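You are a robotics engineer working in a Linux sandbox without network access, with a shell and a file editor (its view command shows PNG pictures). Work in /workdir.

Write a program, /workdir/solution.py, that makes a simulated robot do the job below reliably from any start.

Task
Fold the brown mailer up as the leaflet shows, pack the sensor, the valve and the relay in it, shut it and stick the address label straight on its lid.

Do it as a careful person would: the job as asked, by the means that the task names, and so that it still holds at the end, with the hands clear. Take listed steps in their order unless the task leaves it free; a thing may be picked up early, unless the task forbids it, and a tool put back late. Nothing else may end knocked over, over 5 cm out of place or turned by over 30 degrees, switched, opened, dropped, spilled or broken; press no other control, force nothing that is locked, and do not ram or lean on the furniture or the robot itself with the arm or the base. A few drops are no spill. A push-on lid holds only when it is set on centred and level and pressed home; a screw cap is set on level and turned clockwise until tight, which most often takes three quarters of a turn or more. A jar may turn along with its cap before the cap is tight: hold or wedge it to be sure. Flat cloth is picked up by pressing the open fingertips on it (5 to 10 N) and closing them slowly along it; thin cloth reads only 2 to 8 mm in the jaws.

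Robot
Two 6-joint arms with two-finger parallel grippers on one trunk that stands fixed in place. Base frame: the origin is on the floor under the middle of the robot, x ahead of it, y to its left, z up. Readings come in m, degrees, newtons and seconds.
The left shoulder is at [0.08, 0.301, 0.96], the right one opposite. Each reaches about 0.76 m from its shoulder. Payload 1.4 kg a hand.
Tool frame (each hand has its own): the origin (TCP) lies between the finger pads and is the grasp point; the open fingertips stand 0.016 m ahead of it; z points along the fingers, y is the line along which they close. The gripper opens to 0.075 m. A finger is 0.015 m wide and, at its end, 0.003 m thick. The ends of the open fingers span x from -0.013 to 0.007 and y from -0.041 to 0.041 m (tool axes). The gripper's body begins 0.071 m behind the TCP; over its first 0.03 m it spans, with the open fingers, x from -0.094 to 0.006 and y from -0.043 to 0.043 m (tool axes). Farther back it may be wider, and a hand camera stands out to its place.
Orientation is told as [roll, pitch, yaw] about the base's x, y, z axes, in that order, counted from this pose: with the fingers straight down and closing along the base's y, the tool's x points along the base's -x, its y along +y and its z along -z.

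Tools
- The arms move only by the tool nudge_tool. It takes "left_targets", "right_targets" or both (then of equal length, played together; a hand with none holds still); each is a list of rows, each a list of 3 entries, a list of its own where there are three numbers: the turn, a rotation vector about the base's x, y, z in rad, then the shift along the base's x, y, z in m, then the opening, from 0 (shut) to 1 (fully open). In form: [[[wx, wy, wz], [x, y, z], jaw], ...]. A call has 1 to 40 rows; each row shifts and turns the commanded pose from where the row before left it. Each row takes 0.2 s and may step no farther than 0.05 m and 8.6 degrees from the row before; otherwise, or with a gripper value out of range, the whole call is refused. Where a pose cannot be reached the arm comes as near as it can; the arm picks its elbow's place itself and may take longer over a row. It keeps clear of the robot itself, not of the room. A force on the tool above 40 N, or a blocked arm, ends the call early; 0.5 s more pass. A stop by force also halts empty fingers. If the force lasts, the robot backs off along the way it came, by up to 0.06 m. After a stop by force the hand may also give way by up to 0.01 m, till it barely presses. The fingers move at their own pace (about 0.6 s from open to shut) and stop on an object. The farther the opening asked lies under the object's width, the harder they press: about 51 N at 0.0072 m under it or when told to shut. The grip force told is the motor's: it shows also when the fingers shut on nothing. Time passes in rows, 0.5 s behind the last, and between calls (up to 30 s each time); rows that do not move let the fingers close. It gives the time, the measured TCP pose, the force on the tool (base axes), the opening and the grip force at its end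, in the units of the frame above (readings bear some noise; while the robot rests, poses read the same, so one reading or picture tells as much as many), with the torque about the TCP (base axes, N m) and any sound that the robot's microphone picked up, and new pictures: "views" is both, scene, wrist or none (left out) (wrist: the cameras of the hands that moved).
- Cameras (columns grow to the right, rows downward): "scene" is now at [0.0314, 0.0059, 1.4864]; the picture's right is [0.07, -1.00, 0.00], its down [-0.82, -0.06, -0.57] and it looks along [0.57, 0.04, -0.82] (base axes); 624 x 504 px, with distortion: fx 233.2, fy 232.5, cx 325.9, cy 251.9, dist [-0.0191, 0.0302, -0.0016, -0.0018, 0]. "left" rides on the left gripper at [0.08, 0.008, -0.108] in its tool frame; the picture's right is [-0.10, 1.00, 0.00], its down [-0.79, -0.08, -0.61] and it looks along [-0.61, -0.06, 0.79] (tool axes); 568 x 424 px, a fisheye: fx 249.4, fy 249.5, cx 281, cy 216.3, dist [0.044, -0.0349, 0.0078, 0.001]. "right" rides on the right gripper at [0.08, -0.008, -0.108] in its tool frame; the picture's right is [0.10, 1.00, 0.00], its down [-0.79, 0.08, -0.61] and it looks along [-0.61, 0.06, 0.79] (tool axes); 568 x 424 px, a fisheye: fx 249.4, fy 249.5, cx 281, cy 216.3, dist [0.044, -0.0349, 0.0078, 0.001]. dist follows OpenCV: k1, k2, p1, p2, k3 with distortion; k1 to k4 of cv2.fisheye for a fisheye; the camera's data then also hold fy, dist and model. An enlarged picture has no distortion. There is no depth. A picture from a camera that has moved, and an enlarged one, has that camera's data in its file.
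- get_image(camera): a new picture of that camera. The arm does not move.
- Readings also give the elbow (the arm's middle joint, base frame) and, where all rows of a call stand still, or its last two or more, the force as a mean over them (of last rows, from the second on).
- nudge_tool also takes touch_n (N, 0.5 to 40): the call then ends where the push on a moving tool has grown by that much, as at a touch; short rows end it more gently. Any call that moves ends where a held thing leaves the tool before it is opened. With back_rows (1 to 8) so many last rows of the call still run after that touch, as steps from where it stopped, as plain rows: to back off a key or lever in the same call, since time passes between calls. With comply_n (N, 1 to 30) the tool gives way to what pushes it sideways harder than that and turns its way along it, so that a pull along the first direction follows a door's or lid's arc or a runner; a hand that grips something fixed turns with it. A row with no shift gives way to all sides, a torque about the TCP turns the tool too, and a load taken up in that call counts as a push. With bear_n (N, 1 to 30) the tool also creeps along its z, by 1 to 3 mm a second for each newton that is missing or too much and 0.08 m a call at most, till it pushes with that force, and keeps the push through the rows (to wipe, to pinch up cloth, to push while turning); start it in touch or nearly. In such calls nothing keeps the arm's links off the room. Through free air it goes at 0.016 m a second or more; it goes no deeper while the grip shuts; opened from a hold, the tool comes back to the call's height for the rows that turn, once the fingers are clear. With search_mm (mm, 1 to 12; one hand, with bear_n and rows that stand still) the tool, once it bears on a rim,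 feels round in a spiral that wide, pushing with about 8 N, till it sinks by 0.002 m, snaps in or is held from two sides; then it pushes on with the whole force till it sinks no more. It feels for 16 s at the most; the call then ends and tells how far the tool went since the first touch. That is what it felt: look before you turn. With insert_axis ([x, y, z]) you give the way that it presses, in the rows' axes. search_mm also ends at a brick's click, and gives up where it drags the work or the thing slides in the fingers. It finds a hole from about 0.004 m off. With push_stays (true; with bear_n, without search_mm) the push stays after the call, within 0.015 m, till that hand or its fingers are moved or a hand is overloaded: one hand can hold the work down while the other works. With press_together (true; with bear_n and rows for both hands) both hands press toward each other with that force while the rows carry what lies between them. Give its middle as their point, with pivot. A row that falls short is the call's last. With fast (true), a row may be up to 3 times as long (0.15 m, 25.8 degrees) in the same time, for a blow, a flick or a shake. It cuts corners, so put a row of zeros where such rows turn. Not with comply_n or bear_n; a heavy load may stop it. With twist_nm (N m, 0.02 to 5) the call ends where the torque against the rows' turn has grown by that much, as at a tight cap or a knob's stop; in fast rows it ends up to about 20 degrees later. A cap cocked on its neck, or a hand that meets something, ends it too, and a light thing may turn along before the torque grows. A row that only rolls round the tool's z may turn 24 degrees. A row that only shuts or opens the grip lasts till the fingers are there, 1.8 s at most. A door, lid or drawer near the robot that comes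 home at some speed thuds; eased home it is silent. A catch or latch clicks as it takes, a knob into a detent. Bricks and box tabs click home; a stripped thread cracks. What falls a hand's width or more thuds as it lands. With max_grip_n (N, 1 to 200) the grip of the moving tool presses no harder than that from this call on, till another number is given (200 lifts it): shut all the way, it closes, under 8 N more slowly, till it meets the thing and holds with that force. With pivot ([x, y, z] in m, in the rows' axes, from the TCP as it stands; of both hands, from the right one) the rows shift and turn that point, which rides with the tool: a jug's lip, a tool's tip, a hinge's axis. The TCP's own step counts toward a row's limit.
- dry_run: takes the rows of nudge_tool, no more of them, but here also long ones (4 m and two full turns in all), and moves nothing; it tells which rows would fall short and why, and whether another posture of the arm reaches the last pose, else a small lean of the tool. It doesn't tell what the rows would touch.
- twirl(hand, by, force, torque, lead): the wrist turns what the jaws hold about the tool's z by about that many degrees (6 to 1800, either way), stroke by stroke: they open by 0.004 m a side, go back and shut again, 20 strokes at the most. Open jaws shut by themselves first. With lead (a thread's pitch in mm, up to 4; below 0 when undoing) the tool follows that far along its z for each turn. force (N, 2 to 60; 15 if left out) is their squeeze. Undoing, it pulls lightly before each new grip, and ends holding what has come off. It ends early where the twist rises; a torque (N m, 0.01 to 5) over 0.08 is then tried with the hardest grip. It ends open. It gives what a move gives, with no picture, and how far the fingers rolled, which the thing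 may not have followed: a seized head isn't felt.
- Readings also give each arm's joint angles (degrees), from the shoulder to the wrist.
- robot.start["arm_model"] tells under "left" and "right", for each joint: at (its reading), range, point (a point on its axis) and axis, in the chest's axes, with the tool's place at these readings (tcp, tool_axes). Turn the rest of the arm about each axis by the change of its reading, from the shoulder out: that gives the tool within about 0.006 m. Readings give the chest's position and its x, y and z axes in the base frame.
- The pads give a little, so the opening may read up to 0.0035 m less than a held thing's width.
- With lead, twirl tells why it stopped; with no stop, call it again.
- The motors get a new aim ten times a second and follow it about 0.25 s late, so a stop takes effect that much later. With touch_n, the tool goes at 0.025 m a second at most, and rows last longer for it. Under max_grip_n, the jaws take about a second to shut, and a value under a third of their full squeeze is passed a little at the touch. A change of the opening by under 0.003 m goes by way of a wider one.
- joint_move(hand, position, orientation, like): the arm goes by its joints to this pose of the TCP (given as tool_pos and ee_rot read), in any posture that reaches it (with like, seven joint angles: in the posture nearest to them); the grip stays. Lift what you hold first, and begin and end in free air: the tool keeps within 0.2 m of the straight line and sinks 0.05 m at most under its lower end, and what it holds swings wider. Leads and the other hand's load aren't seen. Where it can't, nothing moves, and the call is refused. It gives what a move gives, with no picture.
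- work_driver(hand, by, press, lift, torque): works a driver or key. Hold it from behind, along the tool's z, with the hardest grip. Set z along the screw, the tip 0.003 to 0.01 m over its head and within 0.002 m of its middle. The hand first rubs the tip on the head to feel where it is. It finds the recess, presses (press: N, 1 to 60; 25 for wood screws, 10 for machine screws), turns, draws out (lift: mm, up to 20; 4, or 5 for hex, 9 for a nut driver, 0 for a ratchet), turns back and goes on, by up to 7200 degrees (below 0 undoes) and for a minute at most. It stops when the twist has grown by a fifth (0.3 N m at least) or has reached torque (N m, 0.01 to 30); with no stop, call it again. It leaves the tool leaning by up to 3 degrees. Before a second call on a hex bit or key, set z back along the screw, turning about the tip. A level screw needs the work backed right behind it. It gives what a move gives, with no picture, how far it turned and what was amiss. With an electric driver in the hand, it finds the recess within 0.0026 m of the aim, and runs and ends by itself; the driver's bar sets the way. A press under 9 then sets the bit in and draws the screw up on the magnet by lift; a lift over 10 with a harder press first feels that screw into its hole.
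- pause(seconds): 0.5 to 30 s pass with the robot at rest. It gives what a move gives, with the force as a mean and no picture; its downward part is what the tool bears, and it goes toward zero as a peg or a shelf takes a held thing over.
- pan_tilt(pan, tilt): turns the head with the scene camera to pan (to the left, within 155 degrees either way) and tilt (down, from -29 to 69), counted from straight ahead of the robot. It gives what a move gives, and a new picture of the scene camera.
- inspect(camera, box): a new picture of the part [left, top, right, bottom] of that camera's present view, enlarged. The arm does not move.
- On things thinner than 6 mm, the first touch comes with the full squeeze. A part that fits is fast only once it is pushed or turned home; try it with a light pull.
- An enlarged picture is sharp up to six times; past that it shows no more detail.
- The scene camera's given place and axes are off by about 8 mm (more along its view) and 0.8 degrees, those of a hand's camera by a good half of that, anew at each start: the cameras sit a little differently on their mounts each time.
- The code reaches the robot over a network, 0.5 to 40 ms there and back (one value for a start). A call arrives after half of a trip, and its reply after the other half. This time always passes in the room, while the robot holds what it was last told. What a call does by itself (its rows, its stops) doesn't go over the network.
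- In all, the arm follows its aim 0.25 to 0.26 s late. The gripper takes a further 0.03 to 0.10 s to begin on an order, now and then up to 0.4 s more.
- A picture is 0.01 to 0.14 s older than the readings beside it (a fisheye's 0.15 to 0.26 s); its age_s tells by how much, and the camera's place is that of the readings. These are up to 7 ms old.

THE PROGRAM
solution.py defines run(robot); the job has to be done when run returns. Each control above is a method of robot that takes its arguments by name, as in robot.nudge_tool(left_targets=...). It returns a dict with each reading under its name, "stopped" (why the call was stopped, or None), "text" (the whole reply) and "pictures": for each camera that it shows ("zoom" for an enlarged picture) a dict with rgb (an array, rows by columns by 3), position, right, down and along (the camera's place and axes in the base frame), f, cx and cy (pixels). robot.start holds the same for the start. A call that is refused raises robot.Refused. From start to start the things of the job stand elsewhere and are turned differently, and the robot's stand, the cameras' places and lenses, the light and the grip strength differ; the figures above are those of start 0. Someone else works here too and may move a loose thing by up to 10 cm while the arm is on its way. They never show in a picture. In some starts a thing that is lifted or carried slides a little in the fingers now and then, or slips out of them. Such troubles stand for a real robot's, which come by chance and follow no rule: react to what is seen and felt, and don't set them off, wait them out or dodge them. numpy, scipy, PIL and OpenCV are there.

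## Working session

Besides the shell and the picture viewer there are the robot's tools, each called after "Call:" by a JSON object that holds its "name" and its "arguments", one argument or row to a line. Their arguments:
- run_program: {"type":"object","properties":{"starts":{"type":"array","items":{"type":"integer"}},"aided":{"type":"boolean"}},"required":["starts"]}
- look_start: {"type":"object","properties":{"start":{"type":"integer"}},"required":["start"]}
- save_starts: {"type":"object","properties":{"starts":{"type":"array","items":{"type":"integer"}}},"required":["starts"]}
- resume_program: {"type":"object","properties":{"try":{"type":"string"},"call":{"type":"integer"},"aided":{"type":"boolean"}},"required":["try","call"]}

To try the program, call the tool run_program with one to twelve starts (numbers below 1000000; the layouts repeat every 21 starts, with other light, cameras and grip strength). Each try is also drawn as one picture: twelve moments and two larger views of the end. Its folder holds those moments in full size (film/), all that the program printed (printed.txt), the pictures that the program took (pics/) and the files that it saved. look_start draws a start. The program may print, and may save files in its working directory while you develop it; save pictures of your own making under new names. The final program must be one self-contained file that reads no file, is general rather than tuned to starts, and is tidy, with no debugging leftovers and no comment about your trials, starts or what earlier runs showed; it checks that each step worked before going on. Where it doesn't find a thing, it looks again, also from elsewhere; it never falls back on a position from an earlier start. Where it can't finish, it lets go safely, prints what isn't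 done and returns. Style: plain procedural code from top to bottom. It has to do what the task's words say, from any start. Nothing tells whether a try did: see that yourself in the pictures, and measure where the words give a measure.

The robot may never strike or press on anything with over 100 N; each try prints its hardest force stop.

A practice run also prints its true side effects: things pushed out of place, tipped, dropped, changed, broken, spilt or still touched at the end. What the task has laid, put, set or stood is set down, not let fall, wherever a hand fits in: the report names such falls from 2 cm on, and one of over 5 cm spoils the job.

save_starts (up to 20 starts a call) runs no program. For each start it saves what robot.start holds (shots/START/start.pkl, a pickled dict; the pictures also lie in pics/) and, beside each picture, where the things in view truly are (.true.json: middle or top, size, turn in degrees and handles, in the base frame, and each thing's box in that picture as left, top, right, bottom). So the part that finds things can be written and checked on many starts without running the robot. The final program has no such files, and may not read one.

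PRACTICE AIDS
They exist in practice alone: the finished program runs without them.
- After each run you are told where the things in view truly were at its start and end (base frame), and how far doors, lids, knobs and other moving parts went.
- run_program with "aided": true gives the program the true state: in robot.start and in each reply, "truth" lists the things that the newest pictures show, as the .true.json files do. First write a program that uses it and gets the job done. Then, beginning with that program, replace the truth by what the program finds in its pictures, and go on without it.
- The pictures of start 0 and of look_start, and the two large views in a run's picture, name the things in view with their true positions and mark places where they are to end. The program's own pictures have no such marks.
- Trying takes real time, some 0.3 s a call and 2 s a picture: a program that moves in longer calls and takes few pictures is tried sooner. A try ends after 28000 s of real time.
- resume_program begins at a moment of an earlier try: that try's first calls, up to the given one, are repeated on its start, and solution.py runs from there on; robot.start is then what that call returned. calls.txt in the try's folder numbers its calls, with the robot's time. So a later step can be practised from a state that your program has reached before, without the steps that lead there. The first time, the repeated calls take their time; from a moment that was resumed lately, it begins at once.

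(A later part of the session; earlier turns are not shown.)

```bash
cd /workdir; cat src/e_find.py src/f_fold.py
```

```text
# ---------------------------------------------------------------- finding the mailer, and where the hands truly are

MOUNT = {'left': twist(np.array([79.8, 7.9, -107.3, -28.43, -31.37, 91.77])),
         'right': twist(np.array([79.8, -7.9, -107.3, -30.55, -27.72, 81.10]))}
FINGER_EDGE = np.array([(6.5, 44.5, -8), (6, 40, 16), (6, 37.5, 16), (-6, 37.5, 16), (-27, 38, -8)])


def picture(camera):
    call('pause', seconds=0.5)
    return prepare(dict(call('get_image', camera=camera)['pictures'][camera]))


def scene_camera(pic):
    return camera_pose(pic) @ S['scene']


def hand_camera(h):
    return tool_pose(h) @ S[h]['mount']


def enlarged(place, half):
    """An enlarged picture of what the scene camera sees round a place."""
    view = S['view']
    p = at(inv(scene_camera(view)), place)
    u, v = project(view, p)
    size = view['f'] * half / p[2]
    height, width = view['rgb'].shape[:2]
    box = np.clip([u - size, v - 0.8 * size, u + size, v + 0.8 * size], 0, [width - 1, height - 1] * 2)
    return prepare(dict(call('inspect', camera='scene', box=[int(b) for b in box])['pictures']['zoom']))


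def from_above(pic, camera, image, height=0, scale=3):
    """An image of a camera laid on the table's plane; rows run along x and columns along y, scale mm each."""
    x, y = np.mgrid[100:900:scale, -700:700:scale].astype(float)
    return sample(image, project(pic, at(inv(camera), np.stack([x, y, np.full_like(x, TABLE + height)], -1))))


def find_blank(pic):
    """The pose of the flat blank, by trying its shape at every turn."""
    brown = from_above(pic, scene_camera(pic), pic['brown'], scale=5)
    brown = np.pad(2 * brown - 1, 70, constant_values=-1)
    best = (-1e9, None)
    for yaw in range(0, 360, 4):
        shape = np.zeros((141, 141), np.float32)
        for _, _, _, outline in PANELS.values():
            corners = np.array(outline) @ turn(Z, yaw)[:2, :2].T / 5 + 70
            cv2.fillPoly(shape, [np.round(corners[:, ::-1]).astype(np.int32)], 1)
        _, score, _, (j, i) = cv2.minMaxLoc(cv2.matchTemplate(brown, shape, cv2.TM_CCORR))
        if score / shape.sum() > best[0]:
            best = (score / shape.sum(), flat_pose(100 + 5 * i, -700 + 5 * j, yaw))
    return best[1] if best[0] > 0.3 else None


def fit_mount(h, pic):
    """The hand camera's place on the hand, from the open fingertips in front of the card."""
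    rgb = pic['rgb'].astype(np.float32)
    red = rgb[..., 0] - 0.8 * rgb[..., 2]
    t = np.r_[np.arange(0.1, 0.95, 0.07), 1.3, 1.5, 1.7, np.arange(3.1, 3.95, 0.07)]
    edge = np.column_stack([np.interp(t, range(5), c) for c in FINGER_EDGE.T])
    ahead = np.column_stack([np.interp(t + 0.01, range(5), c) for c in FINGER_EDGE.T])
    edge, ahead = (np.vstack([e, e * [1, -1, 1]]) for e in (edge, ahead))
    v = np.zeros(3)

    def pixels(v, points=edge):
        return project(pic, at(inv(shift(v) @ MOUNT[h]), points))

    for reach in (14, 10, 5, 3, 3):
        px = pixels(v)
        normal = unit(pixels(v, ahead) - px)[:, ::-1] * [-1, 1] * np.sign(edge[:, 1:2])
        steps = np.arange(-reach, reach + 0.1, 0.25)
        line = px[:, None] + steps[:, None] * normal[:, None]
        rise = (sample(red, line + normal[:, None]) - sample(red, line - normal[:, None])).clip(0)
        rise *= (rise > 0.6 * rise.max(1, keepdims=True)) & (abs(steps - steps[rise.argmax(1), None]) < 2)
        good = rise.max(1) > 0.4 * np.percentile(rise.max(1), 80)
        found = px + normal * ((rise @ steps) / (rise.sum(1) + 1e-9))[:, None]
        fit = least_squares(lambda v: np.r_[np.sum((pixels(v) - found) * normal, 1)[good], v / 10], v,
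                            loss='cauchy', f_scale=reach / 5)
        v = fit.x
    return shift(v) @ MOUNT[h] if (abs(fit.fun) < 1).sum() > 0.7 * len(edge) else None


def sight(pic, camera, box):
    """The flat blank's pose in a camera, from a guess that may be some degrees off."""
    pivot = shift(0, 0, -200 if 'dist' in pic else 0)

    def explain(v):
        return [inv(camera @ pivot @ twist(v) @ inv(pivot)) @ box], {}

    v, _, share = fit_outline([pic], explain, [15] * 3 + [4] * 3, (40, 40, 30, 20, 12, 7, 4, 3, 3))
    return explain(v)[0][0] if share > 0.5 else None


def find_mailer():
    """Finds the flat blank with the scene camera, and by it that camera's true height and tilt."""
    for pan, tilt in ((0, 58), (15, 50), (-15, 64)):
        S['view'] = prepare(dict(call('pan_tilt', pan=pan, tilt=tilt)['pictures']['scene']))
        box = find_blank(S['view'])
        if box is None:
            continue
        pic = enlarged(at(box, [0, 70, 0]), 330)
        T = sight(pic, scene_camera(pic), box)
        if T is not None:
            S['box'] = box
            return pic, T
    raise Failed('the flat mailer is not to be seen')


def calibrate(scene_pic, scene_sight):
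    """Finds the offsets of all joints and the cameras' true places from views of the flat blank."""
    views = []
    centre = at(S['box'], [0, 30, 0])
    for h, s in SIDE.items():
        mounts = []
        for yaw, lean, height in ((20, (0, 0), 70), (80, (0, -0.3), 90), (-35, (0.3, -0.2), 100), (45, (0.1, 0), 60)):
            frame = flat_pose(min(centre[0], 440), centre[1] + 20 * s, -s * yaw)
            travel(**{h: [aim([-40, 0, height], [lean[0], s * lean[1], -1], Y, frame=frame, jaw=OPEN)]})
            pic = picture(h)
            mounts.append(fit_mount(h, pic))
            T = sight(pic, hand_camera(h), S['box'])
            if T is not None:
                views.append((h, read_joints(h), T))
        travel(**{h: [parked(h)]})
        mounts = [m for m in mounts if m is not None]
        if not mounts or sum(v[0] == h for v in views) < 2:
            raise Failed('the %s camera does not show the blank and the fingers' % h)
        S[h]['mount'] = shift(np.median([m[:3, 3] for m in mounts], 0) - MOUNT[h][:3, 3]) @ MOUNT[h]

    def misses(v):
        box = S['box'] @ flat_pose(*v[:3], 0)
        scene = inv(camera_pose(scene_pic)) @ box @ inv(scene_sight)
        out = [scene[:3, 3] / 6, rotvec(scene) / 0.5, v[3:] / 2]
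        for h, q, T in views:
            seen = box @ inv(S[h]['mount'] @ T)
            told = forward(h, q + (v[3:9] if h == 'left' else v[9:]))
            out += [(seen - told)[:3, 3] / 1.5, rotvec(seen @ inv(told)) / [0.4, 0.4, 0.8], (seen - forward(h, q))[:3, 3] / 10]
        return np.concatenate(out)

    fit = least_squares(misses, np.zeros(15), loss='soft_l1')
    v = fit.x
    S['box'] = S['box'] @ flat_pose(*v[:3], 0)
    S['scene'] = inv(camera_pose(scene_pic)) @ S['box'] @ inv(scene_sight)
    for h, offsets in (('left', v[3:9]), ('right', v[9:])):
        S[h]['offsets'] = offsets
        S[h]['way'] = way(forward(h, S[h]['q'] + offsets))
    debug('calibration', v[3:9], v[9:], [S[h]['mount'][:3, 3] - MOUNT[h][:3, 3] for h in SIDE], round(np.sqrt(np.mean(fit.fun ** 2)), 2), len(views))


def look(h=None, moved=3, unsure=None, half=290):
    """Updates the mailer's pose and unsure folds from the scene camera, or these and the hand's pose from its camera."""
    unsure = unsure or {}
    pic = picture(h) if h else enlarged(at(S['box'], [0, 40, 60]), half)
    if h:
        S[h]['local'] = np.zeros(6)
    camera = tool_pose(h) if h else scene_camera(pic)

    def state(v):
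        folds = {**S['folds'], **{name: S['folds'].get(name, 0) + a for name, a in zip(unsure, v[9:])}}
        return S['box'] @ flat_pose(*v[:3], 0), folds

    def explain(v):
        box, folds = state(v)
        return [inv(twist_at(camera, v[3:9]) @ S[h]['mount'] if h else camera @ twist(v[3:9])) @ box], folds

    own = [1.5, 1.5, 2, 0.6, 0.6, 1] if h else [0.3] * 3 + [0.03] * 3
    spread = np.array([moved, moved, moved / 2.5] + own + list(unsure.values()), float)
    if h:
        v, _, share = fit_outline([pic], explain, spread, (20, 12, 7, 4, 3, 3))
    else:
        v, _, share = fit_outline([pic], explain, spread, (12, 7, 4, 3, 3), fit_shape(pic, explain, spread))
    debug('look', h, v, round(share, 2), overlay=(pic, explain(v)[0][0], state(v)[1]))
    if share > 0.3:
        S['box'], S['folds'] = state(v)
        if h:
            S[h]['local'] = v[3:9]
    if h:
        S[h]['way'] = {**S[h]['way'], 'pose': twist_at(forward(h, S[h]['q'] + S[h]['offsets']), S[h]['local'] - S[h]['trim'])}
    return share > 0.3


# ---------------------------------------------------------------- creasing the flat blank

OTHER = {'left': 'right', 'right': 'left'}
LETTER = {'left': 'L', 'right': 'R'}


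def park():
    travel(**{h: [parked(h)] for h in SIDE})


def lift(height=70, **jaws):
    """Takes the load off the named hands, sets their jaws, and raises them."""
    ways = {h: shifted(S[h]['way'], force=np.zeros(3)) for h in jaws}
    move(**{h: [w] + [{**w, 'jaw': jaws[h]}] * (3 if abs(jaws[h] - S[h]['jaw']) > 3 else 0) + [shifted(w, height * Z)]
            for h, w in ways.items()})


def slide(goal):
    """Drags the blank toward a pose with the shut fingers of both hands, turning it by 60 degrees at the most."""
    start = S['box'] @ shift(0, 35, 0)
    path = (goal @ shift(0, 35, 0) - start)[:3, 3]
    spin = np.clip(wrap(heading(goal) - heading(start)), -60, 60)

    def pressing(h, t, down, drag=0):
        s = SIDE[h]
        places = [start[:3, 3] + u * path + at(turn(Z, (u - 0.5) * spin), [0, 100 * s, CARD + 1]) for u in (t, t + 0.01)]
        radial = (places[0] - [60, 300 * s, 0]) * [1, 1, 0]
        fingers = unit(radial) * np.clip((np.linalg.norm(radial) - 380) / 250, 0, 0.7) - Z
        return aim(places[0], fingers, at(turn(Z, (t - 0.5) * spin), Y), frame=np.eye(4), jaw=0,
                   force=down * (drag * unit(places[1] - places[0]) - Z))

    travel(**{h: [shifted(pressing(h, 0, 0), 90 * Z, jaw=0), shifted(pressing(h, 0, 0), 20 * Z)] for h in SIDE})
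    move(step=8, **{h: [pressing(h, 0, 0), pressing(h, 0, 7)] for h in SIDE})
    move(step=15, rest=1, **{h: [pressing(h, t, 7, 0.55) for t in np.linspace(0, 1, 6)] for h in SIDE})
    lift(left=0, right=0)
    S['box'] = shift(path) @ start @ turn(Z, spin) @ shift(0, -35, 0)
    park()
    look(moved=25, half=330)


def crease(h, hinge, out, closing, length, force, slant):
    """A flap that hand h folds: a point of its hinge, the way to its free edge, the force that it takes there,
    and how the fingers slant along the hinge."""
    return dict(h=h, hinge=np.array([*hinge, CARD / 2]), out=out, closing=closing, length=length, force=force, slant=slant)


def on_flap(c, angle, inset=0, push=0, turning=0, drop=0, lean=4.5, jaw=OPEN):
    """The way that puts the outer finger's pad under a flap at an angle, pushing toward its hinge and round it."""
    out = c['out']
    along, normal = out * cos(angle) + Z * sin(angle), Z * cos(angle) - out * sin(angle)
    place = c['hinge'] + (c['length'] - inset) * along - CARD / 2 * normal - drop * Z
    slant = c['slant'] * (1 + 0.75 * np.clip((angle - 10) / 50, 0, 1))
    sign = out @ c['closing']
    return aim(place, -out * sin(lean) - Z * cos(lean) + slant, sign * (out * cos(lean) - Z * sin(lean)),
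               [5 * slant.any(), sign * jaw / 2, 16], turning * normal - push * along, jaw=jaw)


def pin(h, x, y, lean, ahead=0):
    """The way of shut fingers that hold the card down."""
    return aim([x, y, CARD + 1], [SIDE[h] * sin(lean), ahead, -cos(lean)], -X, force=-17 * Z, jaw=0)


def idle(w, up=0, **more):
    """The same way without its force, and higher."""
    return shifted(w, up * Z, np.zeros(3), **more)


def pinned(h, hold, ways, step=8):
    """Moves hand h, while the other one holds the card down and leans against its push."""
    leaning = [{**hold, 'force': hold['force'] + w['force'] * [-0.7, -0.7, 0]} for w in ways]
    return move(step=step, **{h: ways, OTHER[h]: leaning})


def set_down(h, w, hold, jaw=0, height=80):
    """Brings hand h close over its way w, and the other one to its hold, which it comes to with that opening."""
    g = OTHER[h]
    travel(**{h: [idle(w, height, jaw=w['jaw']), idle(w, 25)], g: [idle(hold, height, jaw=jaw), idle(hold, 30)]})
    before = S['box']
    look(h)
    w, hold = ({**v, 'pose': S['box'] @ inv(before) @ v['pose']} for v in (w, hold))
    move(step=6, **{h: [idle(w, 8)], g: [idle(hold)] + [idle(hold, jaw=0)] * (3 if jaw else 0) + [hold]})
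    settle(h, close=1.2)
    return hold


def catch_edge(c, hold, top, push):
    """Lifts a flat flap by the friction of one pad on its edge, far enough for it to stay off the table."""
    h, force = c['h'], c['force']
    for attempt in range(4):
        start = on_flap(c, 0, -6)
        pinned(h, hold, [start, shifted(start, force=-5 * Z), on_flap(c, 0, -6, 1, -3), on_flap(c, 0, 0, 3, -3),
                         on_flap(c, 0, 0, push, -5)], 4)
        debug('in', miss(h))
        rise = np.degrees(np.array([0, 4.5, 14, 28]) / c['length'])
        for angle, share in zip(rise, (-0.55, 0.17, 0.45, 0.72)):
            pinned(h, hold, [on_flap(c, angle, 0, push, share * force)], 5)
        pinned(h, hold, [on_flap(c, (rise[-1] + top) / 2, 0, push, force), on_flap(c, top, 0, push, force)], 7)
        caught = -miss(h) @ c['out'] < 22
        debug('catch', caught, miss(h))
        pinned(h, hold, [on_flap(c, top), on_flap(c, 0.7 * top, -6), on_flap(c, 0.3 * top, -10)], 12)
        if caught:
            return
    raise Failed('the edge of a flap slips off the finger')


def swept(c, angle, effort=1, jaw=24):
    """The way of the finger that takes a flap round: under its edge at first, then on its outer face."""
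    t = np.clip((angle - 45) / 40, 0, 1)
    drop = min(12, c['length'] * sin(min(angle, 90)) - 1.5) * (1 - t)
    return on_flap(c, angle, 13 * t, effort * (3.5 - 2.8 * t), effort * c['force'] * (1 + 0.15 * t), drop, 18,
                   OPEN + t * (jaw - OPEN))


def sweep(c, rest, top):
    """The ways that take a flap from where it rests to an angle."""
    under = swept(c, rest, 0)
    ways = [shifted(under, 10 * c['out'], jaw=under['jaw']), shifted(under, force=-2.5 * c['out'])]
    ways += [swept(c, a) for a in np.linspace(rest + 12, min(top, 168), int((top - rest) / 13))]
    return ways + [on_flap(c, 178, 13, 0, 10, 0, 18, 24)] * (top == 180)


def let_go(c, top, bottom):
    return [swept(c, a, 0) for a in range(top, bottom - 1, -15)]


def crease_back_ear(h):
    s = SIDE[h]
    ear = crease(h, (-90 * s, 85), -s * X, -X, 54, 2.6, 0 * Y)
    hold = set_down(h, on_flap(ear, 0, -6), pin(OTHER[h], 40 * s, 85, 10, 0.3))
    catch_edge(ear, hold, 45, 7)
    peek('caught', c=(0, 60, 20))
    pinned(h, hold, sweep(ear, 12, 180), 9)
    pinned(h, hold, let_go(ear, 160, 70), 14)
    lift(**{h: S[h]['jaw'], OTHER[h]: 0})
    S['folds']['back ear' + LETTER[h]] = 90


def wall_frame(wall, angle):
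    """The mailer's axes, turned along with the front or the back wall."""
    t = 1 if wall == 'back' else -1
    return S['box'] @ turn(t * X, angle, np.array([0, 59 * t, CARD / 2]))


def start_front_crease():
    """Pins the front wall and tilts the rest of the blank up by an ear: the wall then stays off the table."""
    grasp, hold = aim([-90, 85, 25], -Z, -X), pin('right', 35, -73, 12)
    travel(left=[idle(grasp, 70, jaw=40)], right=[idle(hold, 90, jaw=0), idle(hold, 20)])
    move(step=10, left=[grasp], right=[idle(hold), hold])
    move(rest=2, left=[{**grasp, 'jaw': 0}])
    debug('pinch', gap('left'), miss('left'))

    def tilted(angle, force):
        T = wall_frame('front', -angle) @ inv(S['box'])
        return {**grasp, 'pose': T @ grasp['pose'], 'force': T[:3, 2] * force}

    move(step=12, left=[tilted(a, min(3.2, a / 4)) for a in (12, 24, 38)])
    debug('tilted', miss('left'))
    move(step=15, left=[tilted(24, 0), tilted(12, 0), tilted(6, 0), tilted(0, -1)],
         right=[shifted(hold, force=-8 * Z), idle(hold), idle(hold, 10), idle(hold, 25)])
    lift(left=40, right=0)
    S['folds']['front'] = 12


def crease_front():
    wall = crease('left', (-38, -59), -Y, Y, 65, 4.5, 0.4 * X)
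    rest = S['folds']['front']
    hold = set_down('left', sweep(wall, rest, 90)[0], pin('right', 15, -18, 50))
    pinned('left', hold, sweep(wall, rest, 90) + let_go(wall, 80, 35))
    far = pin('right', 22, 30, 50)
    move(step=10, right=[idle(hold), idle(hold, 15), idle(far, 15), idle(far), far])
    pinned('left', far, sweep(wall, 40, 180))
    debug('178', miss('left'))
    pinned('left', far, let_go(wall, 165, 60), 12)
    lift(left=S['left']['jaw'], right=0)
    S['folds'].update({'front': 86, 'front earL': -39, 'front earR': -39})


def crease_front_ear(h):
    """Pushes a front ear round till it lies on the wall, which the other hand holds."""
    s = SIDE[h]

    def behind(angle, force):
        along, normal = -s * X * cos(angle) + Y * sin(angle), s * X * sin(angle) + Y * cos(angle)
        return aim([-90 * s, -60, 38] + 40 * along - 7 * normal, [0.3 * s, 0.02, -1] + 0.3 * normal, -X, force=force * normal, jaw=0)

    rest = int(S['folds']['front ear' + LETTER[h]])
    hold = aim([55 * s, -61, 40], [-0.45 * s, 0, -1], -s * Y, force=-12 * Z, jaw=0)
    hold = set_down(h, behind(rest - 30, 0), hold, jaw=40)
    pinned(h, hold, [behind(rest - 30, 0), behind(rest, 1)] + [behind(a, 3) for a in range(rest + 20, 165, 15)] + [behind(175, 6)], 9)
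    debug('ear', miss(h)); peek('ear flat')
    pinned(h, hold, [behind(a, 0) for a in range(160, 59, -20)], 14)
    lift(**{h: 0, OTHER[h]: 30})
    S['folds']['front ear' + LETTER[h]] = 90


# ---------------------------------------------------------------- rolling the side walls

def rolling(h, angle, effort=1):
    """The way of the finger that takes a side flap up (to 90) and its inner wall over and down (to 270).

    The other finger comes down behind the outer wall.
    """
    out = -SIDE[h] * X

    def toward(a):
        return out * cos(a) + Z * sin(a)

    rise, over = min(angle, 90), max(angle - 90, 0)
    place = (93 * out + CARD / 2 * Z + 65.5 * toward(rise) + 6.5 * toward(rise + over / 2) + 44 * toward(angle)
             - np.interp(angle, [18, 35, 55], [14, 8, 2.5]) * toward(angle + 90) + 22 * Y)
    lean = np.interp(angle, [55, 90, 150, 180, 225, 255], [50, 32, 30, 22, 8, 0])
    jaw = np.interp(angle, [85, 135, 180, 200, 225, 250, 270], [0, 60, 58, 50, 40, 24, 12])
    force = (np.interp(angle, [85, 105, 200, 240], [2, 4.5, 4.5, 2]) * toward(angle + 90)
             - np.interp(angle, [30, 90, 130, 170], [0.5, 2, 1, 0]) * toward(angle))
    force = force if angle < 190 else force * Z
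    return aim(place, -out * sin(lean) - Z * cos(lean) + np.interp(angle, [20, 70], [0.4, 0.9]) * Y,
               SIDE[h] * (out * cos(lean) - Z * sin(lean)),
               [0, -SIDE[h] * (jaw / 2 + np.interp(angle, [150, 210], [2.5, 0])), 16], effort * force, jaw=jaw)


def crease_side(h):
    """Gets a pad under a side flap while the other hand lifts the mailer by its front wall, and creases the flap.

    Returns the way of that other hand, which still holds the wall.
    """
    s, g = SIDE[h], OTHER[h]

    def under(angle, force):
        along, normal = -s * X * cos(angle) + Z * sin(angle), s * X * sin(angle) + Z * cos(angle)
        lean = np.interp(angle, [40, 90], [50, 30])
        return aim([-93 * s, -15, 0] + 131 * along, [s * sin(lean), np.interp(angle, [15, 60], [0.15, 0.5]), -cos(lean)], -X,
                   [0, s * OPEN / 2, -8], force * (normal - 0.25 * along), jaw=OPEN)

    beside = shifted(under(14, 0), -40 * s * X, jaw=OPEN)
    hold = set_down(h, beside, aim([38 * s, -61, 38], [-0.45 * s, 0, -1], -s * Y, force=-2 * Z, jaw=0), jaw=36)
    move(step=14, **{h: [beside, under(14, 0)], g: [idle(hold, 56)] * 2})
    hold = shifted(hold, force=-14 * Z)
    move(step=10, **{h: [under(14, 0.5), under(14, 1.2), under(14, 1.4)], g: [idle(hold, 25), idle(hold), hold]})
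    debug('down')
    pinned(h, hold, [under(a, 2) for a in range(22, 93, 10)], 12)
    debug('up', miss(h)); peek('up')
    pinned(h, hold, [under(a, 0) for a in (80, 60, 45, 30)] + [shifted(under(30, 0), [-75 * s, 0, 20])], 20)
    S['folds']['outer' + LETTER[h]] = 42
    return hold


def on_back_ear(h, angle, lean, force=(0, 0, 0)):
    """The way that pinches a back ear while its wall stands at an angle."""
    place = at(inv(S['box']) @ wall_frame('back', angle), [-90 * SIDE[h], 95, 27])
    return aim(place, [0, sin(lean), -cos(lean)], -X, force=force, jaw=0)


def raise_back(h):
    """Stands the back wall up by its ear, in several goes, and returns the way that holds it so."""
    g = OTHER[h]
    hold = pin(g, 35 * SIDE[h], -12, 12, 0.5)
    rest = S['folds'].get('back', 0)
    travel(**{h: [idle(on_back_ear(h, rest, 12), 80, jaw=36)], g: [idle(hold, 150, jaw=0), idle(hold, 40)]})
    move(step=12, **{g: [idle(hold), shifted(hold, force=-9 * Z)]})
    for _ in range(8):
        lean = next(a for a in range(-2, 40, 2) if margin(h, idle(on_back_ear(h, rest, a), 15)['pose']) > 3)
        grasp = on_back_ear(h, rest, lean)
        move(step=14, **{h: [idle(grasp, 12, jaw=36), idle(grasp)]})
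        settle(h, close=2, tries=2)
        move(rest=2, **{h: [grasp]})
        spin = min(56 - lean, 87 - rest)
        ways = [on_back_ear(h, rest + a, lean + a, -6 * Z) for a in np.linspace(0, spin, 6)]
        move(step=11, **{h: ways})
        rep(h, 'raised')
        S['folds']['back'] = rest + spin
        look(moved=4, unsure={'back': 5})
        lean += spin
        if lean + 87 - S['folds']['back'] < 58:
            break
        move(step=15, **{h: [idle(w) for w in ways[-2:1:-1]] + [idle(ways[2], jaw=36)] * 2})
        rest = 0.56 * S['folds']['back'] - 11
    lift(140, **{g: 0})
    travel(**{g: [parked(g)]})
    for _ in range(4):
        lean += 87 - S['folds']['back']
        S['folds']['back'] = 87
        held = on_back_ear(h, 87, lean, -10 * Z)
        move(step=8, **{h: [held]})
        look(moved=4, unsure={'back': 4})
        if abs(S['folds']['back'] - 87) < 2:
            return held
    raise Failed('the back wall does not stand up')


def roll_side(h, hold):
    """Stands a creased side flap up, turns its inner wall over and down, and squeezes it till the tabs click."""
    beside = shifted(rolling(h, 28, 0), -35 * SIDE[h] * X, jaw=0)
    travel(**{h: [shifted(beside, [-20 * SIDE[h], 0, 90], jaw=0), beside]})
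    pinned(h, hold, [rolling(h, 28, 0)] + [rolling(h, a, np.clip((a - 40) / 45, 0.1, 1)) for a in range(36, 91, 9)], 12)
    debug('up', miss(h)); peek('up')
    pinned(h, hold, [rolling(h, a) for a in range(105, 181, 15)], 10)
    debug('level', miss(h)); peek('level')
    pinned(h, hold, [rolling(h, a) for a in range(195, 241, 15)], 8)
    debug('down', miss(h), gap(h)); peek('down')
    pinned(h, hold, [rolling(h, a) for a in (250, 260, 270)], 6)
    debug('270', miss(h), gap(h)); peek('270')
    pinned(h, hold, [shifted(rolling(h, 270), force=-8 * Z, jaw=9), shifted(rolling(h, 270), force=-14 * Z, jaw=0)], 6)
    rep(h, 'squeezed')
    lift(90, **{h: 36})
    lift(90, **{OTHER[h]: 36})
    S['folds'].update({name + LETTER[h]: 90 for name in ('outer', 'top', 'inner')})


def press_side(h):
    """Presses a rolled wall down from above; tells whether its tabs clicked."""
    top = aim([-87.5 * SIDE[h], 0, 69], -Z, SIDE[h] * Y, jaw=56)
    above = shifted(top, [-30 * SIDE[h], -30, 70], jaw=56)
    travel(**{h: [above, shifted(top, 12 * Z)]})
    settle(h, close=1)
    said = move(step=6, rest=2, **{h: [shifted(top, force=-3 * Z), shifted(top, force=-20 * Z)]})
    move(step=15, **{h: [idle(top), idle(top, 15), above]})
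    return 'click' in said
```

```bash
cd /workdir; cat src/c_see.py; cat dev/dbg.py dev/mk.sh dev/e26.py dev/e27.py dev/e28.py dev/go2.py dev/fl2.sh dev/o.py
```

```text
# ---------------------------------------------------------------- pictures

def camera_pose(pic):
    T = shift(1000 * np.array(pic['position']))
    u, _, v = np.linalg.svd(np.column_stack([pic['right'], pic['down'], pic['along']]))
    T[:3, :3] = u @ v
    return T


def project(pic, p):
    """Pixels of points given in the camera's axes."""
    x, y, z = np.moveaxis(p, -1, 0)
    k = pic.get('dist')
    if 'fish' in str(pic.get('model')):
        r = np.hypot(x, y) + 1e-9
        t = np.minimum(np.arctan2(r, z), 1.6)
        g = t * (1 + k[0] * t ** 2 + k[1] * t ** 4 + k[2] * t ** 6 + k[3] * t ** 8) / r
        x, y = x * g, y * g
    else:
        x, y = x / np.maximum(z, 1), y / np.maximum(z, 1)
        if k is not None:
            r = np.minimum(x * x + y * y, 4)
            g = 1 + k[0] * r + k[1] * r * r
            x, y = x * g + 2 * k[2] * x * y + k[3] * (r + 2 * x * x), y * g + k[2] * (r + 2 * y * y) + 2 * k[3] * x * y
    return np.stack([pic['cx'] + pic['f'] * x, pic['cy'] + pic.get('fy', pic['f']) * y], -1)


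def sample(image, px):
    return cv2.remap(image, px.astype(np.float32), None, cv2.INTER_LINEAR, borderValue=0)


def prepare(pic):
    """Adds to a picture how brown each pixel is, how much like the table, and where it shows anything."""
    rgb = pic['rgb'].astype(np.float32)
    red, green, blue = np.moveaxis(cv2.GaussianBlur(rgb, (0, 0), 0.8) + 4, -1, 0)
    warm, mid = np.log(red / blue), np.log(green / blue)
    valid = np.ones(warm.shape, np.uint8)
    if 'fish' in str(pic.get('model')):
        valid[:] = 0
        cv2.circle(valid, (int(pic['cx']), int(pic['cy'])), 268, 1, -1)
    grey = (valid > 0) & (blue > 50) & (warm < 0.1) & (warm > -0.45)
    if grey.any():
        warm, mid = warm - np.median(warm[grey]), mid - np.median(mid[grey])
    pic['brown'] = ((warm > 0.3) & (warm < 1.15) & (mid > 0.42 * warm) & (mid < 0.8 * warm)).astype(np.float32)
    ratio = np.median((blue / red)[pic['brown'] > 0]) if pic['brown'].any() else 0.55
    pic['pale'] = rgb[..., 2] - 0.8 * ratio * rgb[..., 0]
    pic['red'] = cv2.GaussianBlur(rgb[..., 0] - 0.4 * rgb[..., 2], (0, 0), 1)
    pic['warm'], pic['valid'] = warm, cv2.erode(valid, np.ones((5, 5), np.uint8), borderValue=0)
    return pic


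def mailer_mask(pic, T, poses, scale=1):
    """The pixels that the mailer covers, with T leading from its axes to the camera's."""
    mask = np.zeros(np.multiply(pic['valid'].shape, scale), np.uint8)
    for name, (points, _) in RIMS.items():
        px = np.clip(project(pic, at(T @ poses[name], np.concatenate([points, points.mean(0)[None]]))), -3000, 3000)
        for face in ((px + 0.5) * scale - 0.5) * 8:
            cv2.fillPoly(mask, [face.astype(np.int32)], 1, shift=3)
    return mask


def match_outline(pic, T, folds, reach):
    """Pairs points of the mailer's outline with the nearest border between card and background in the picture."""
    poses = panel_poses(folds)
    mask = mailer_mask(pic, T, poses, 2).astype(np.float32)
    names, points, px, normal = [], [], [], []
    for name, (rim, way) in RIMS.items():
        p = project(pic, at(T @ poses[name], rim))
        n = unit(project(pic, at(T @ poses[name], rim + way)) - p)[..., ::-1] * [1, -1]
        plus, minus = (sample(mask, (p + k * n) * 2 + 0.5) for k in (2.5, -2.5))
        n = n * np.sign(minus - plus)[..., None]
        outer = (np.sum((p - p[::-1]) * n, -1) > 0) & (abs(minus - plus) > 0.9)
        outer &= sample(mask, (p + 7 * n) * 2 + 0.5) < 0.1
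        names += [name] * outer.sum()
        points.append(rim[outer]), px.append(p[outer]), normal.append(n[outer])
    names, points, px, normal = np.array(names), np.vstack(points), np.vstack(px), np.vstack(normal)
    if len(px) == 0:
        return names, points, px, normal, 0
    steps = np.arange(-reach - 6, reach + 6.1, 0.5)
    line = px[:, None] + steps[:, None] * normal[:, None]
    pale, brown, valid = (sample(pic[k].astype(np.float32), line) for k in ('pale', 'brown', 'valid'))
    i = np.arange(12, len(steps) - 12)
    rise = (pale[:, i + 2] - pale[:, i - 2]) / (pale[:, i + 5] + 10).clip(10)
    good = (brown[:, i - 12] > 0.5) & (brown[:, i + 7] < 0.5) & (brown[:, i + 12] < 0.5) & (valid[:, i + 5] * valid[:, i - 12] > 0.9)
    rise = np.where(good & (rise > 0.1), pale[:, i + 2] - pale[:, i - 2], 0)
    best = np.argmax(rise / (1 + (steps[i] / reach) ** 2), 1)
    rows = np.arange(len(px))
    found = (rise[rows, best] > 0) & (best > 0) & (best < len(i) - 1)
    near = i[best][:, None] + np.arange(-3, 4)
    slope = (pale[rows[:, None], near + 1] - pale[rows[:, None], near - 1]).clip(1e-3) ** 2
    offset = (steps[near] * slope).sum(1) / slope.sum(1)
    seen = int(((valid[:, len(steps) // 2] > 0.9) & (brown[:, len(steps) // 2 - 12] > 0.5)).sum())
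    return names[found], points[found], (px + offset[:, None] * normal)[found], normal[found], seen


def match_lines(pic, T, folds, reach):
    """Pairs points of the creases, cuts and slots in view with the nearest dark lines in the picture."""
    poses = panel_poses(folds)
    lines = [line for line in LINES if all(abs(folds.get(name, 0)) < 8 for name in line[1])]
    if not lines:
        return np.array([], str), np.zeros((0, 3)), np.zeros((0, 2)), np.zeros((0, 2)), 0
    names = np.array([panel for panel, _, p in lines for _ in p])
    points = np.vstack([p for _, _, p in lines])
    here, along, across = (np.vstack([at(poses[panel], p + unit(p[1] - p[0]) @ R) for panel, _, p in lines])
                           for R in (np.zeros((3, 3)), np.eye(3), turn(Z, 90)[:3, :3]))
    px, along, across = (project(pic, at(T, p)) for p in (here, along, across))
    along = unit(along - px)
    normal = along[:, ::-1] * [1, -1]
    scale = abs(np.sum((across - px) * normal, 1))
    steps = np.arange(-reach - 1, reach + 1.1, 0.5)
    line = px[:, None] + steps[:, None] * normal[:, None]
    flank = (np.maximum(3, 5 * scale)[:, None] * normal)[:, None]
    middle, one, other = (sum(sample(pic['red'], line + k * flank + j * along[:, None]) for j in (-2, 0, 2)) for k in (0, 1, -1))
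    clear = np.min([sample(pic['brown'] * pic['valid'], line + k * flank) for k in (1.3, -1.3)], 0) > 0.9
    depth = np.where(clear, 1 - middle / np.minimum(one, other).clip(10), 0)
    best = np.argmax(depth / (1 + (steps / reach) ** 2), 1)
    deepest = depth[np.arange(len(px)), best]
    weight = (depth - 0.5 * deepest[:, None]).clip(0) * (abs(steps - steps[best, None]) < 2 + 3 * scale[:, None])
    offset = weight @ steps / (weight.sum(1) + 1e-9)
    seen = clear[:, len(steps) // 2] & (scale > 0.5) & ~hidden(here, inv(T)[:3, 3], poses)
    found = seen & (deepest > 0.05) & (best > 0) & (best < len(steps) - 1)
    return names[found], points[found], (px + offset[:, None] * normal)[found], normal[found], int(seen.sum())


def match(pic, T, folds, reach):
    edges, lines = match_outline(pic, T, folds, reach), match_lines(pic, T, folds, min(reach, 10))
    if reach > 12:
        return edges
    return (*[np.concatenate(pair) for pair in zip(edges[:4], lines[:4])], edges[4] + lines[4])


def outline_misses(pic, T, folds, pairs):
    names, points, px, normal, _ = pairs
    poses = panel_poses(folds)
    moved = np.empty_like(points)
    for name in set(names):
        moved[names == name] = at(poses[name], points[names == name])
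    return np.sum((project(pic, at(T, moved)) - px) * normal, 1)


def fit_shape(pic, explain, spread):
    """Finds rough numbers v, within three times their spread, for which the mailer covers the brown of a picture."""
    worth = pic['brown'] - 0.4

    def score(v):
        (T,), folds = explain(v)
        return (mailer_mask(pic, T, panel_poses(folds)) * worth).sum() - 30 * np.sum((v / spread) ** 2)

    v = np.zeros(len(spread))
    for size in (1, 0.5, 0.25, 0.12):
        for step in size * np.diag(spread)[spread > 1.9]:
            v = max((v + k * step for k in (0, 1, -1, 2, -2)), key=score)
    return v


def fit_outline(pics, explain, spread, reaches, start=0):
    """Finds the numbers v, each about as large as its spread, for which explain(v) lays the mailer on the pictures.

    explain gives the mailer's pose in each camera, and its folds. Returned are v, the information that the
    pictures hold on it, and the share of the outline in view that fits.
    """
    spread = np.asarray(spread, float)
    v = np.zeros(len(spread)) + start

    def misses(v):
        poses, folds = explain(v)
        return np.concatenate([outline_misses(p, T, folds, m) for p, T, m in zip(pics, poses, matches)])

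    for reach in reaches:
        poses, folds = explain(v)
        matches = [match(p, T, folds, reach) for p, T in zip(pics, poses)]
        miss = misses(v)
        J = np.column_stack([(misses(v + 0.05 * e) - miss) / 0.05 for e in np.eye(len(v))])
        step = np.zeros(len(v))
        for width in reach * np.array([1, 0.6, 0.4, 0.3, 0.25, 0.25]):
            weight = 1 / (1 + ((miss + J @ step) / width) ** 2) ** 2 / (4 * width) ** 2
            information = J.T @ (J * weight[:, None])
            step = -np.linalg.solve(information + np.diag(spread ** -2), J.T @ (weight * miss) + v / spread ** 2)
        v = v + step
    return v, information, (abs(misses(v)) < 1.3).sum() / max(sum(m[4] for m in matches), 100)


def overlay(pic,T,folds,up=1):
    im=cv2.resize(pic['rgb'],None,fx=up,fy=up,interpolation=cv2.INTER_CUBIC); im=np.clip(im*(225/np.percentile(im,95)),0,255).astype('u1').copy(); poses=panel_poses(folds)
    for name,(rim,_) in RIMS.items():
        p=project(pic,at(T@poses[name],rim.mean(0))); cv2.polylines(im,[(np.clip((p+.5)*up-.5,-3000,3000)*8).astype('i4')],True,(255,0,255),1,cv2.LINE_AA,3)
    for p in match(pic,T,folds,3)[2]: cv2.circle(im,tuple(((p+.5)*up).astype(int)),1,(0,255,0),-1)
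    return im
def sheet(I,cols=3,w=None,out='/workdir/scratch/m.png'):
    w=w or I[0].shape[1]; h=int(w*I[0].shape[0]/I[0].shape[1]); I=[cv2.resize(i,(w,h),interpolation=cv2.INTER_AREA) for i in I]; I+=[I[0]*0]*(-len(I)%cols)
    cv2.imwrite(out,np.vstack([np.hstack(I[i:i+cols]) for i in range(0,len(I),cols)])[...,::-1])
import pickle,zlib,base64,traceback,time
np.set_printoptions(precision=1,suppress=True,linewidth=200)
D=dict(n=0,k=0,truth={})
_call=call
def call(name,**kw):
    r=_call(name,**kw); D['n']+=1
    if not D.get('sur') and not D.get('replay'):
        with open('log.pkl','ab') as f: pickle.dump((name,{**r,'pictures':{k:{**p,'rgb':cv2.imencode('.png',p['rgb'])[1]} for k,p in (r.get('pictures') or {}).items()}}),f)
    if r.get('truth'): D['truth']={t['name'].replace('brown mailer ',''):t for t in r['truth']}; D['tn']=D['n']
    ex=[l for l in r.get('text','').split('\n') if l and name=='nudge_tool' and not l.startswith(('left_','right_','time','chest','head','left joint','right joint'))]
    if ex: print('  !',D['n'],ex)
    return r
_ov=overlay
def debug(*a,overlay=None):
    print('[%d]'%D['n'],*a,end='')
    if overlay and 'rgb' in overlay[0]:
        cv2.imwrite('o%03d.jpg'%D['n'],_ov(*overlay)[...,::-1])
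        pickle.dump(({k:v for k,v in overlay[0].items() if k not in('brown','pale','warm','valid','red')},*overlay[1:]),open('o%03d.pkl'%D['n'],'wb'))
    print(' '+truths() if D.get('tn')==D['n'] else '')
def truths():
    T=D['truth']; o=' '.join('%s=%.0f'%(k.replace('left ','L').replace('right ','R').replace(' wall','').replace(' ',''),v['now']) for k,v in T.items() if abs(v.get('now',0))>0.7)
    if 'brown mailer' in T: t=T['brown mailer']; o+=' box%s y%.0f t%d'%(at(inv(S['box']),np.array(t['centre'])*1000).round(0),wrap(t['yaw']-heading(S['box'])),t['tilt'])
    return '| '+o
def rep(h,tag=''):
    print('[%d]'%D['n'],tag,h[0],'at',where(h),'miss',miss(h),'rot',S['box'][:3,:3].T@rotvec(tool_pose(h)@inv(S[h]['way']['pose'])),'F',S['box'][:3,:3].T@S['reply'][h+'_contact_force'],'gap %.1f grip %.0f'%(gap(h),S['reply'][h+'_gripper_force']))
def peek(tag='',cam='scene',c=(0,0,30),half=170):
    if D.get('sur'): call('inspect')
    elif cam=='scene': p=enlarged(at(S['box'],c),half)
    else: p=picture(cam)
    debug(tag)
    if not D.get('sur') and not D.get('replay'): cv2.imwrite('o%03d.jpg'%D['n'],np.clip(p['rgb'][...,::-1]*(225/np.percentile(p['rgb'],95)),0,255).astype("u1"))
def checkpoint(name):
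    st={k:v for k,v in S.items() if k not in('robot','reply','view')}; st['view']={k:(v if k!='rgb' else np.zeros(v.shape,'u1')) for k,v in S['view'].items() if k not in('brown','pale','warm','valid','red')}
    st['reply']={k:v for k,v in S['reply'].items() if k not in('pictures','truth')}
    open('ck_%s.txt'%name,'w').write(base64.b64encode(zlib.compress(pickle.dumps(st))).decode()); print('CHECKPOINT',name,'call',D['n'],'t',S['reply']['time'])
    open('ck_%s.n'%name,'w').write(str(D['n']))
def restore(robot):
    S.update(pickle.loads(zlib.decompress(base64.b64decode(STATE)))); S['robot']=robot; D['n']=STATE_N
#!/bin/bash
# mk.sh prog.py [run folder, checkpoint]
cd /workdir; cat src/[a-y]_*.py dev/dbg.py $1 > solution.py
if [ -n "$2" ]; then echo "STATE='$(cat runs/$2/ck_$3.txt)'; STATE_N=$(cat runs/$2/ck_$3.n)" >> solution.py; echo call $(cat runs/$2/ck_$3.n); else echo "STATE=None" >> solution.py; fi
python3 -m py_compile solution.py
A={'front wall':90,'back wall':84}
for n in('left','right'): A.update({n+' '+k:90 for k in('back ear','front ear','outer wall','wall top','inner wall')})
SUR=dict(pose=(0.387,0.0,-87),angles=A,mu_f=0.8,mu_c=0.45)
def run(robot):
    if STATE: restore(robot)
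    else: begin(robot); look(); park()
    look(moved=4,unsure={'back':3,'lid':3})
    turn_wings(); look(moved=10,unsure={'lid':4,'wingL':6,'wingR':6}); checkpoint('turned')
    for h in SIDE:
        flatten_wing(h); look(moved=10,unsure={'lid':4,'wingL':6,'wingR':6})
    checkpoint('flat')
    hold=hold_rim(); turn_tuck(hold); look(moved=5,unsure={'lid':5,'tuck':6}); checkpoint('tuck')
    shut_lid(hold); park(); peek('end'); call('pause',seconds=20); peek('later')
A={'front wall':90,'back wall':84}
for n in('left','right'): A.update({n+' '+k:90 for k in('back ear','front ear','outer wall','wall top','inner wall')}); A[n+' lid wing']=98
SUR=dict(pose=(0.395,0.0,-88),angles=A,mu_f=0.8,mu_c=0.45)
def run(robot):
    if STATE: restore(robot)
    else: begin(robot); look(); park()
    hold=hold_rim(); rep('right','rim'); turn_tuck(hold); rep('right','rim'); look(moved=5,unsure={'lid':5,'tuck':6}); checkpoint('tuck')
    shut_lid(hold); park(); peek('end'); call('pause',seconds=20); peek('later')
def run(robot):
    restore(robot); hold=S['right']['way']
    shut_lid(hold); park(); peek('end'); checkpoint('shut'); call('pause',seconds=20); peek('later')
"python3 dev/go2.py prog.py [film dt] [python lines run afterwards]"
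import sys; sys.path.insert(0,'/workdir/dev')
import sur
exec(open('/workdir/dev/L.py').read()); D['sur']=True; SUR={}; STATE=None
NAMES={'front':'front wall','back':'back wall','lid':'lid','tuck':'tuck flap'}
for n,w in (('L','left'),('R','right')): NAMES.update({'front ear'+n:w+' front ear','back ear'+n:w+' back ear','wing'+n:w+' lid wing','outer'+n:w+' outer wall','top'+n:w+' wall top','inner'+n:w+' inner wall'})
def look(h=None,*a,**k):
    call('inspect'); t=D['truth']['brown mailer']; debug('look'); S['box']=flat_pose(t['centre'][0]*1000,t['centre'][1]*1000,t['yaw']); S['folds']={k:D['truth'][v]['now'] for k,v in NAMES.items()}; return True
def find_mailer(): look(); return 0,0
def calibrate(*a): pass
def checkpoint(n): pass
exec(open(sys.argv[1]).read())
rb=sur.Robot(**SUR); rb.film(float(sys.argv[2]) if len(sys.argv)>2 else 2)
try: run(rb)
except Exception: print(traceback.format_exc()[-600:])
print('T',round(rb.d.time),rb.hits)
exec(sys.argv[3] if len(sys.argv)>3 else 'rb.sheet()')
#!/bin/bash
sed -E 's/[LR](outer|walltop|inner|frontear|backear)=(7[6-9]|8.|9.|10[0-3]) //g' | grep -v -e '^left_' -e '^right_' -e '^chest' -e '^head' -e '^time' -e 'joints allow' | cut -c1-${1:-330}
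"o.py run cols width n n n ... : montage of the program's own debug pictures"
import sys,glob,cv2,numpy as np
d=sys.argv[1]; d=d if '/' in d else f'/workdir/runs/{d}'; cols,w=int(sys.argv[2]),int(sys.argv[3]); a=sys.argv[4:]
F=sorted(glob.glob(d+'/o*.jpg'),key=lambda f:int(f.split('/o')[-1][:-4])); N=[int(f.split('/o')[-1][:-4]) for f in F]
if a: F=[f for f,n in zip(F,N) if any(int(x.split('-')[0])<=n<=int(x.split('-')[-1]) for x in a)]
I=[]
for f in F:
    im=cv2.resize(cv2.imread(f),(w,int(w*0.78)),interpolation=cv2.INTER_AREA); cv2.putText(im,f.split('/o')[-1][:-4],(3,14),0,0.5,(0,0,255),2); I.append(im)
I+=[I[0]*0]*(-len(I)%cols); cv2.imwrite('/workdir/scratch/m.png',np.vstack([np.hstack(I[i:i+cols]) for i in range(0,len(I),cols)]))
```

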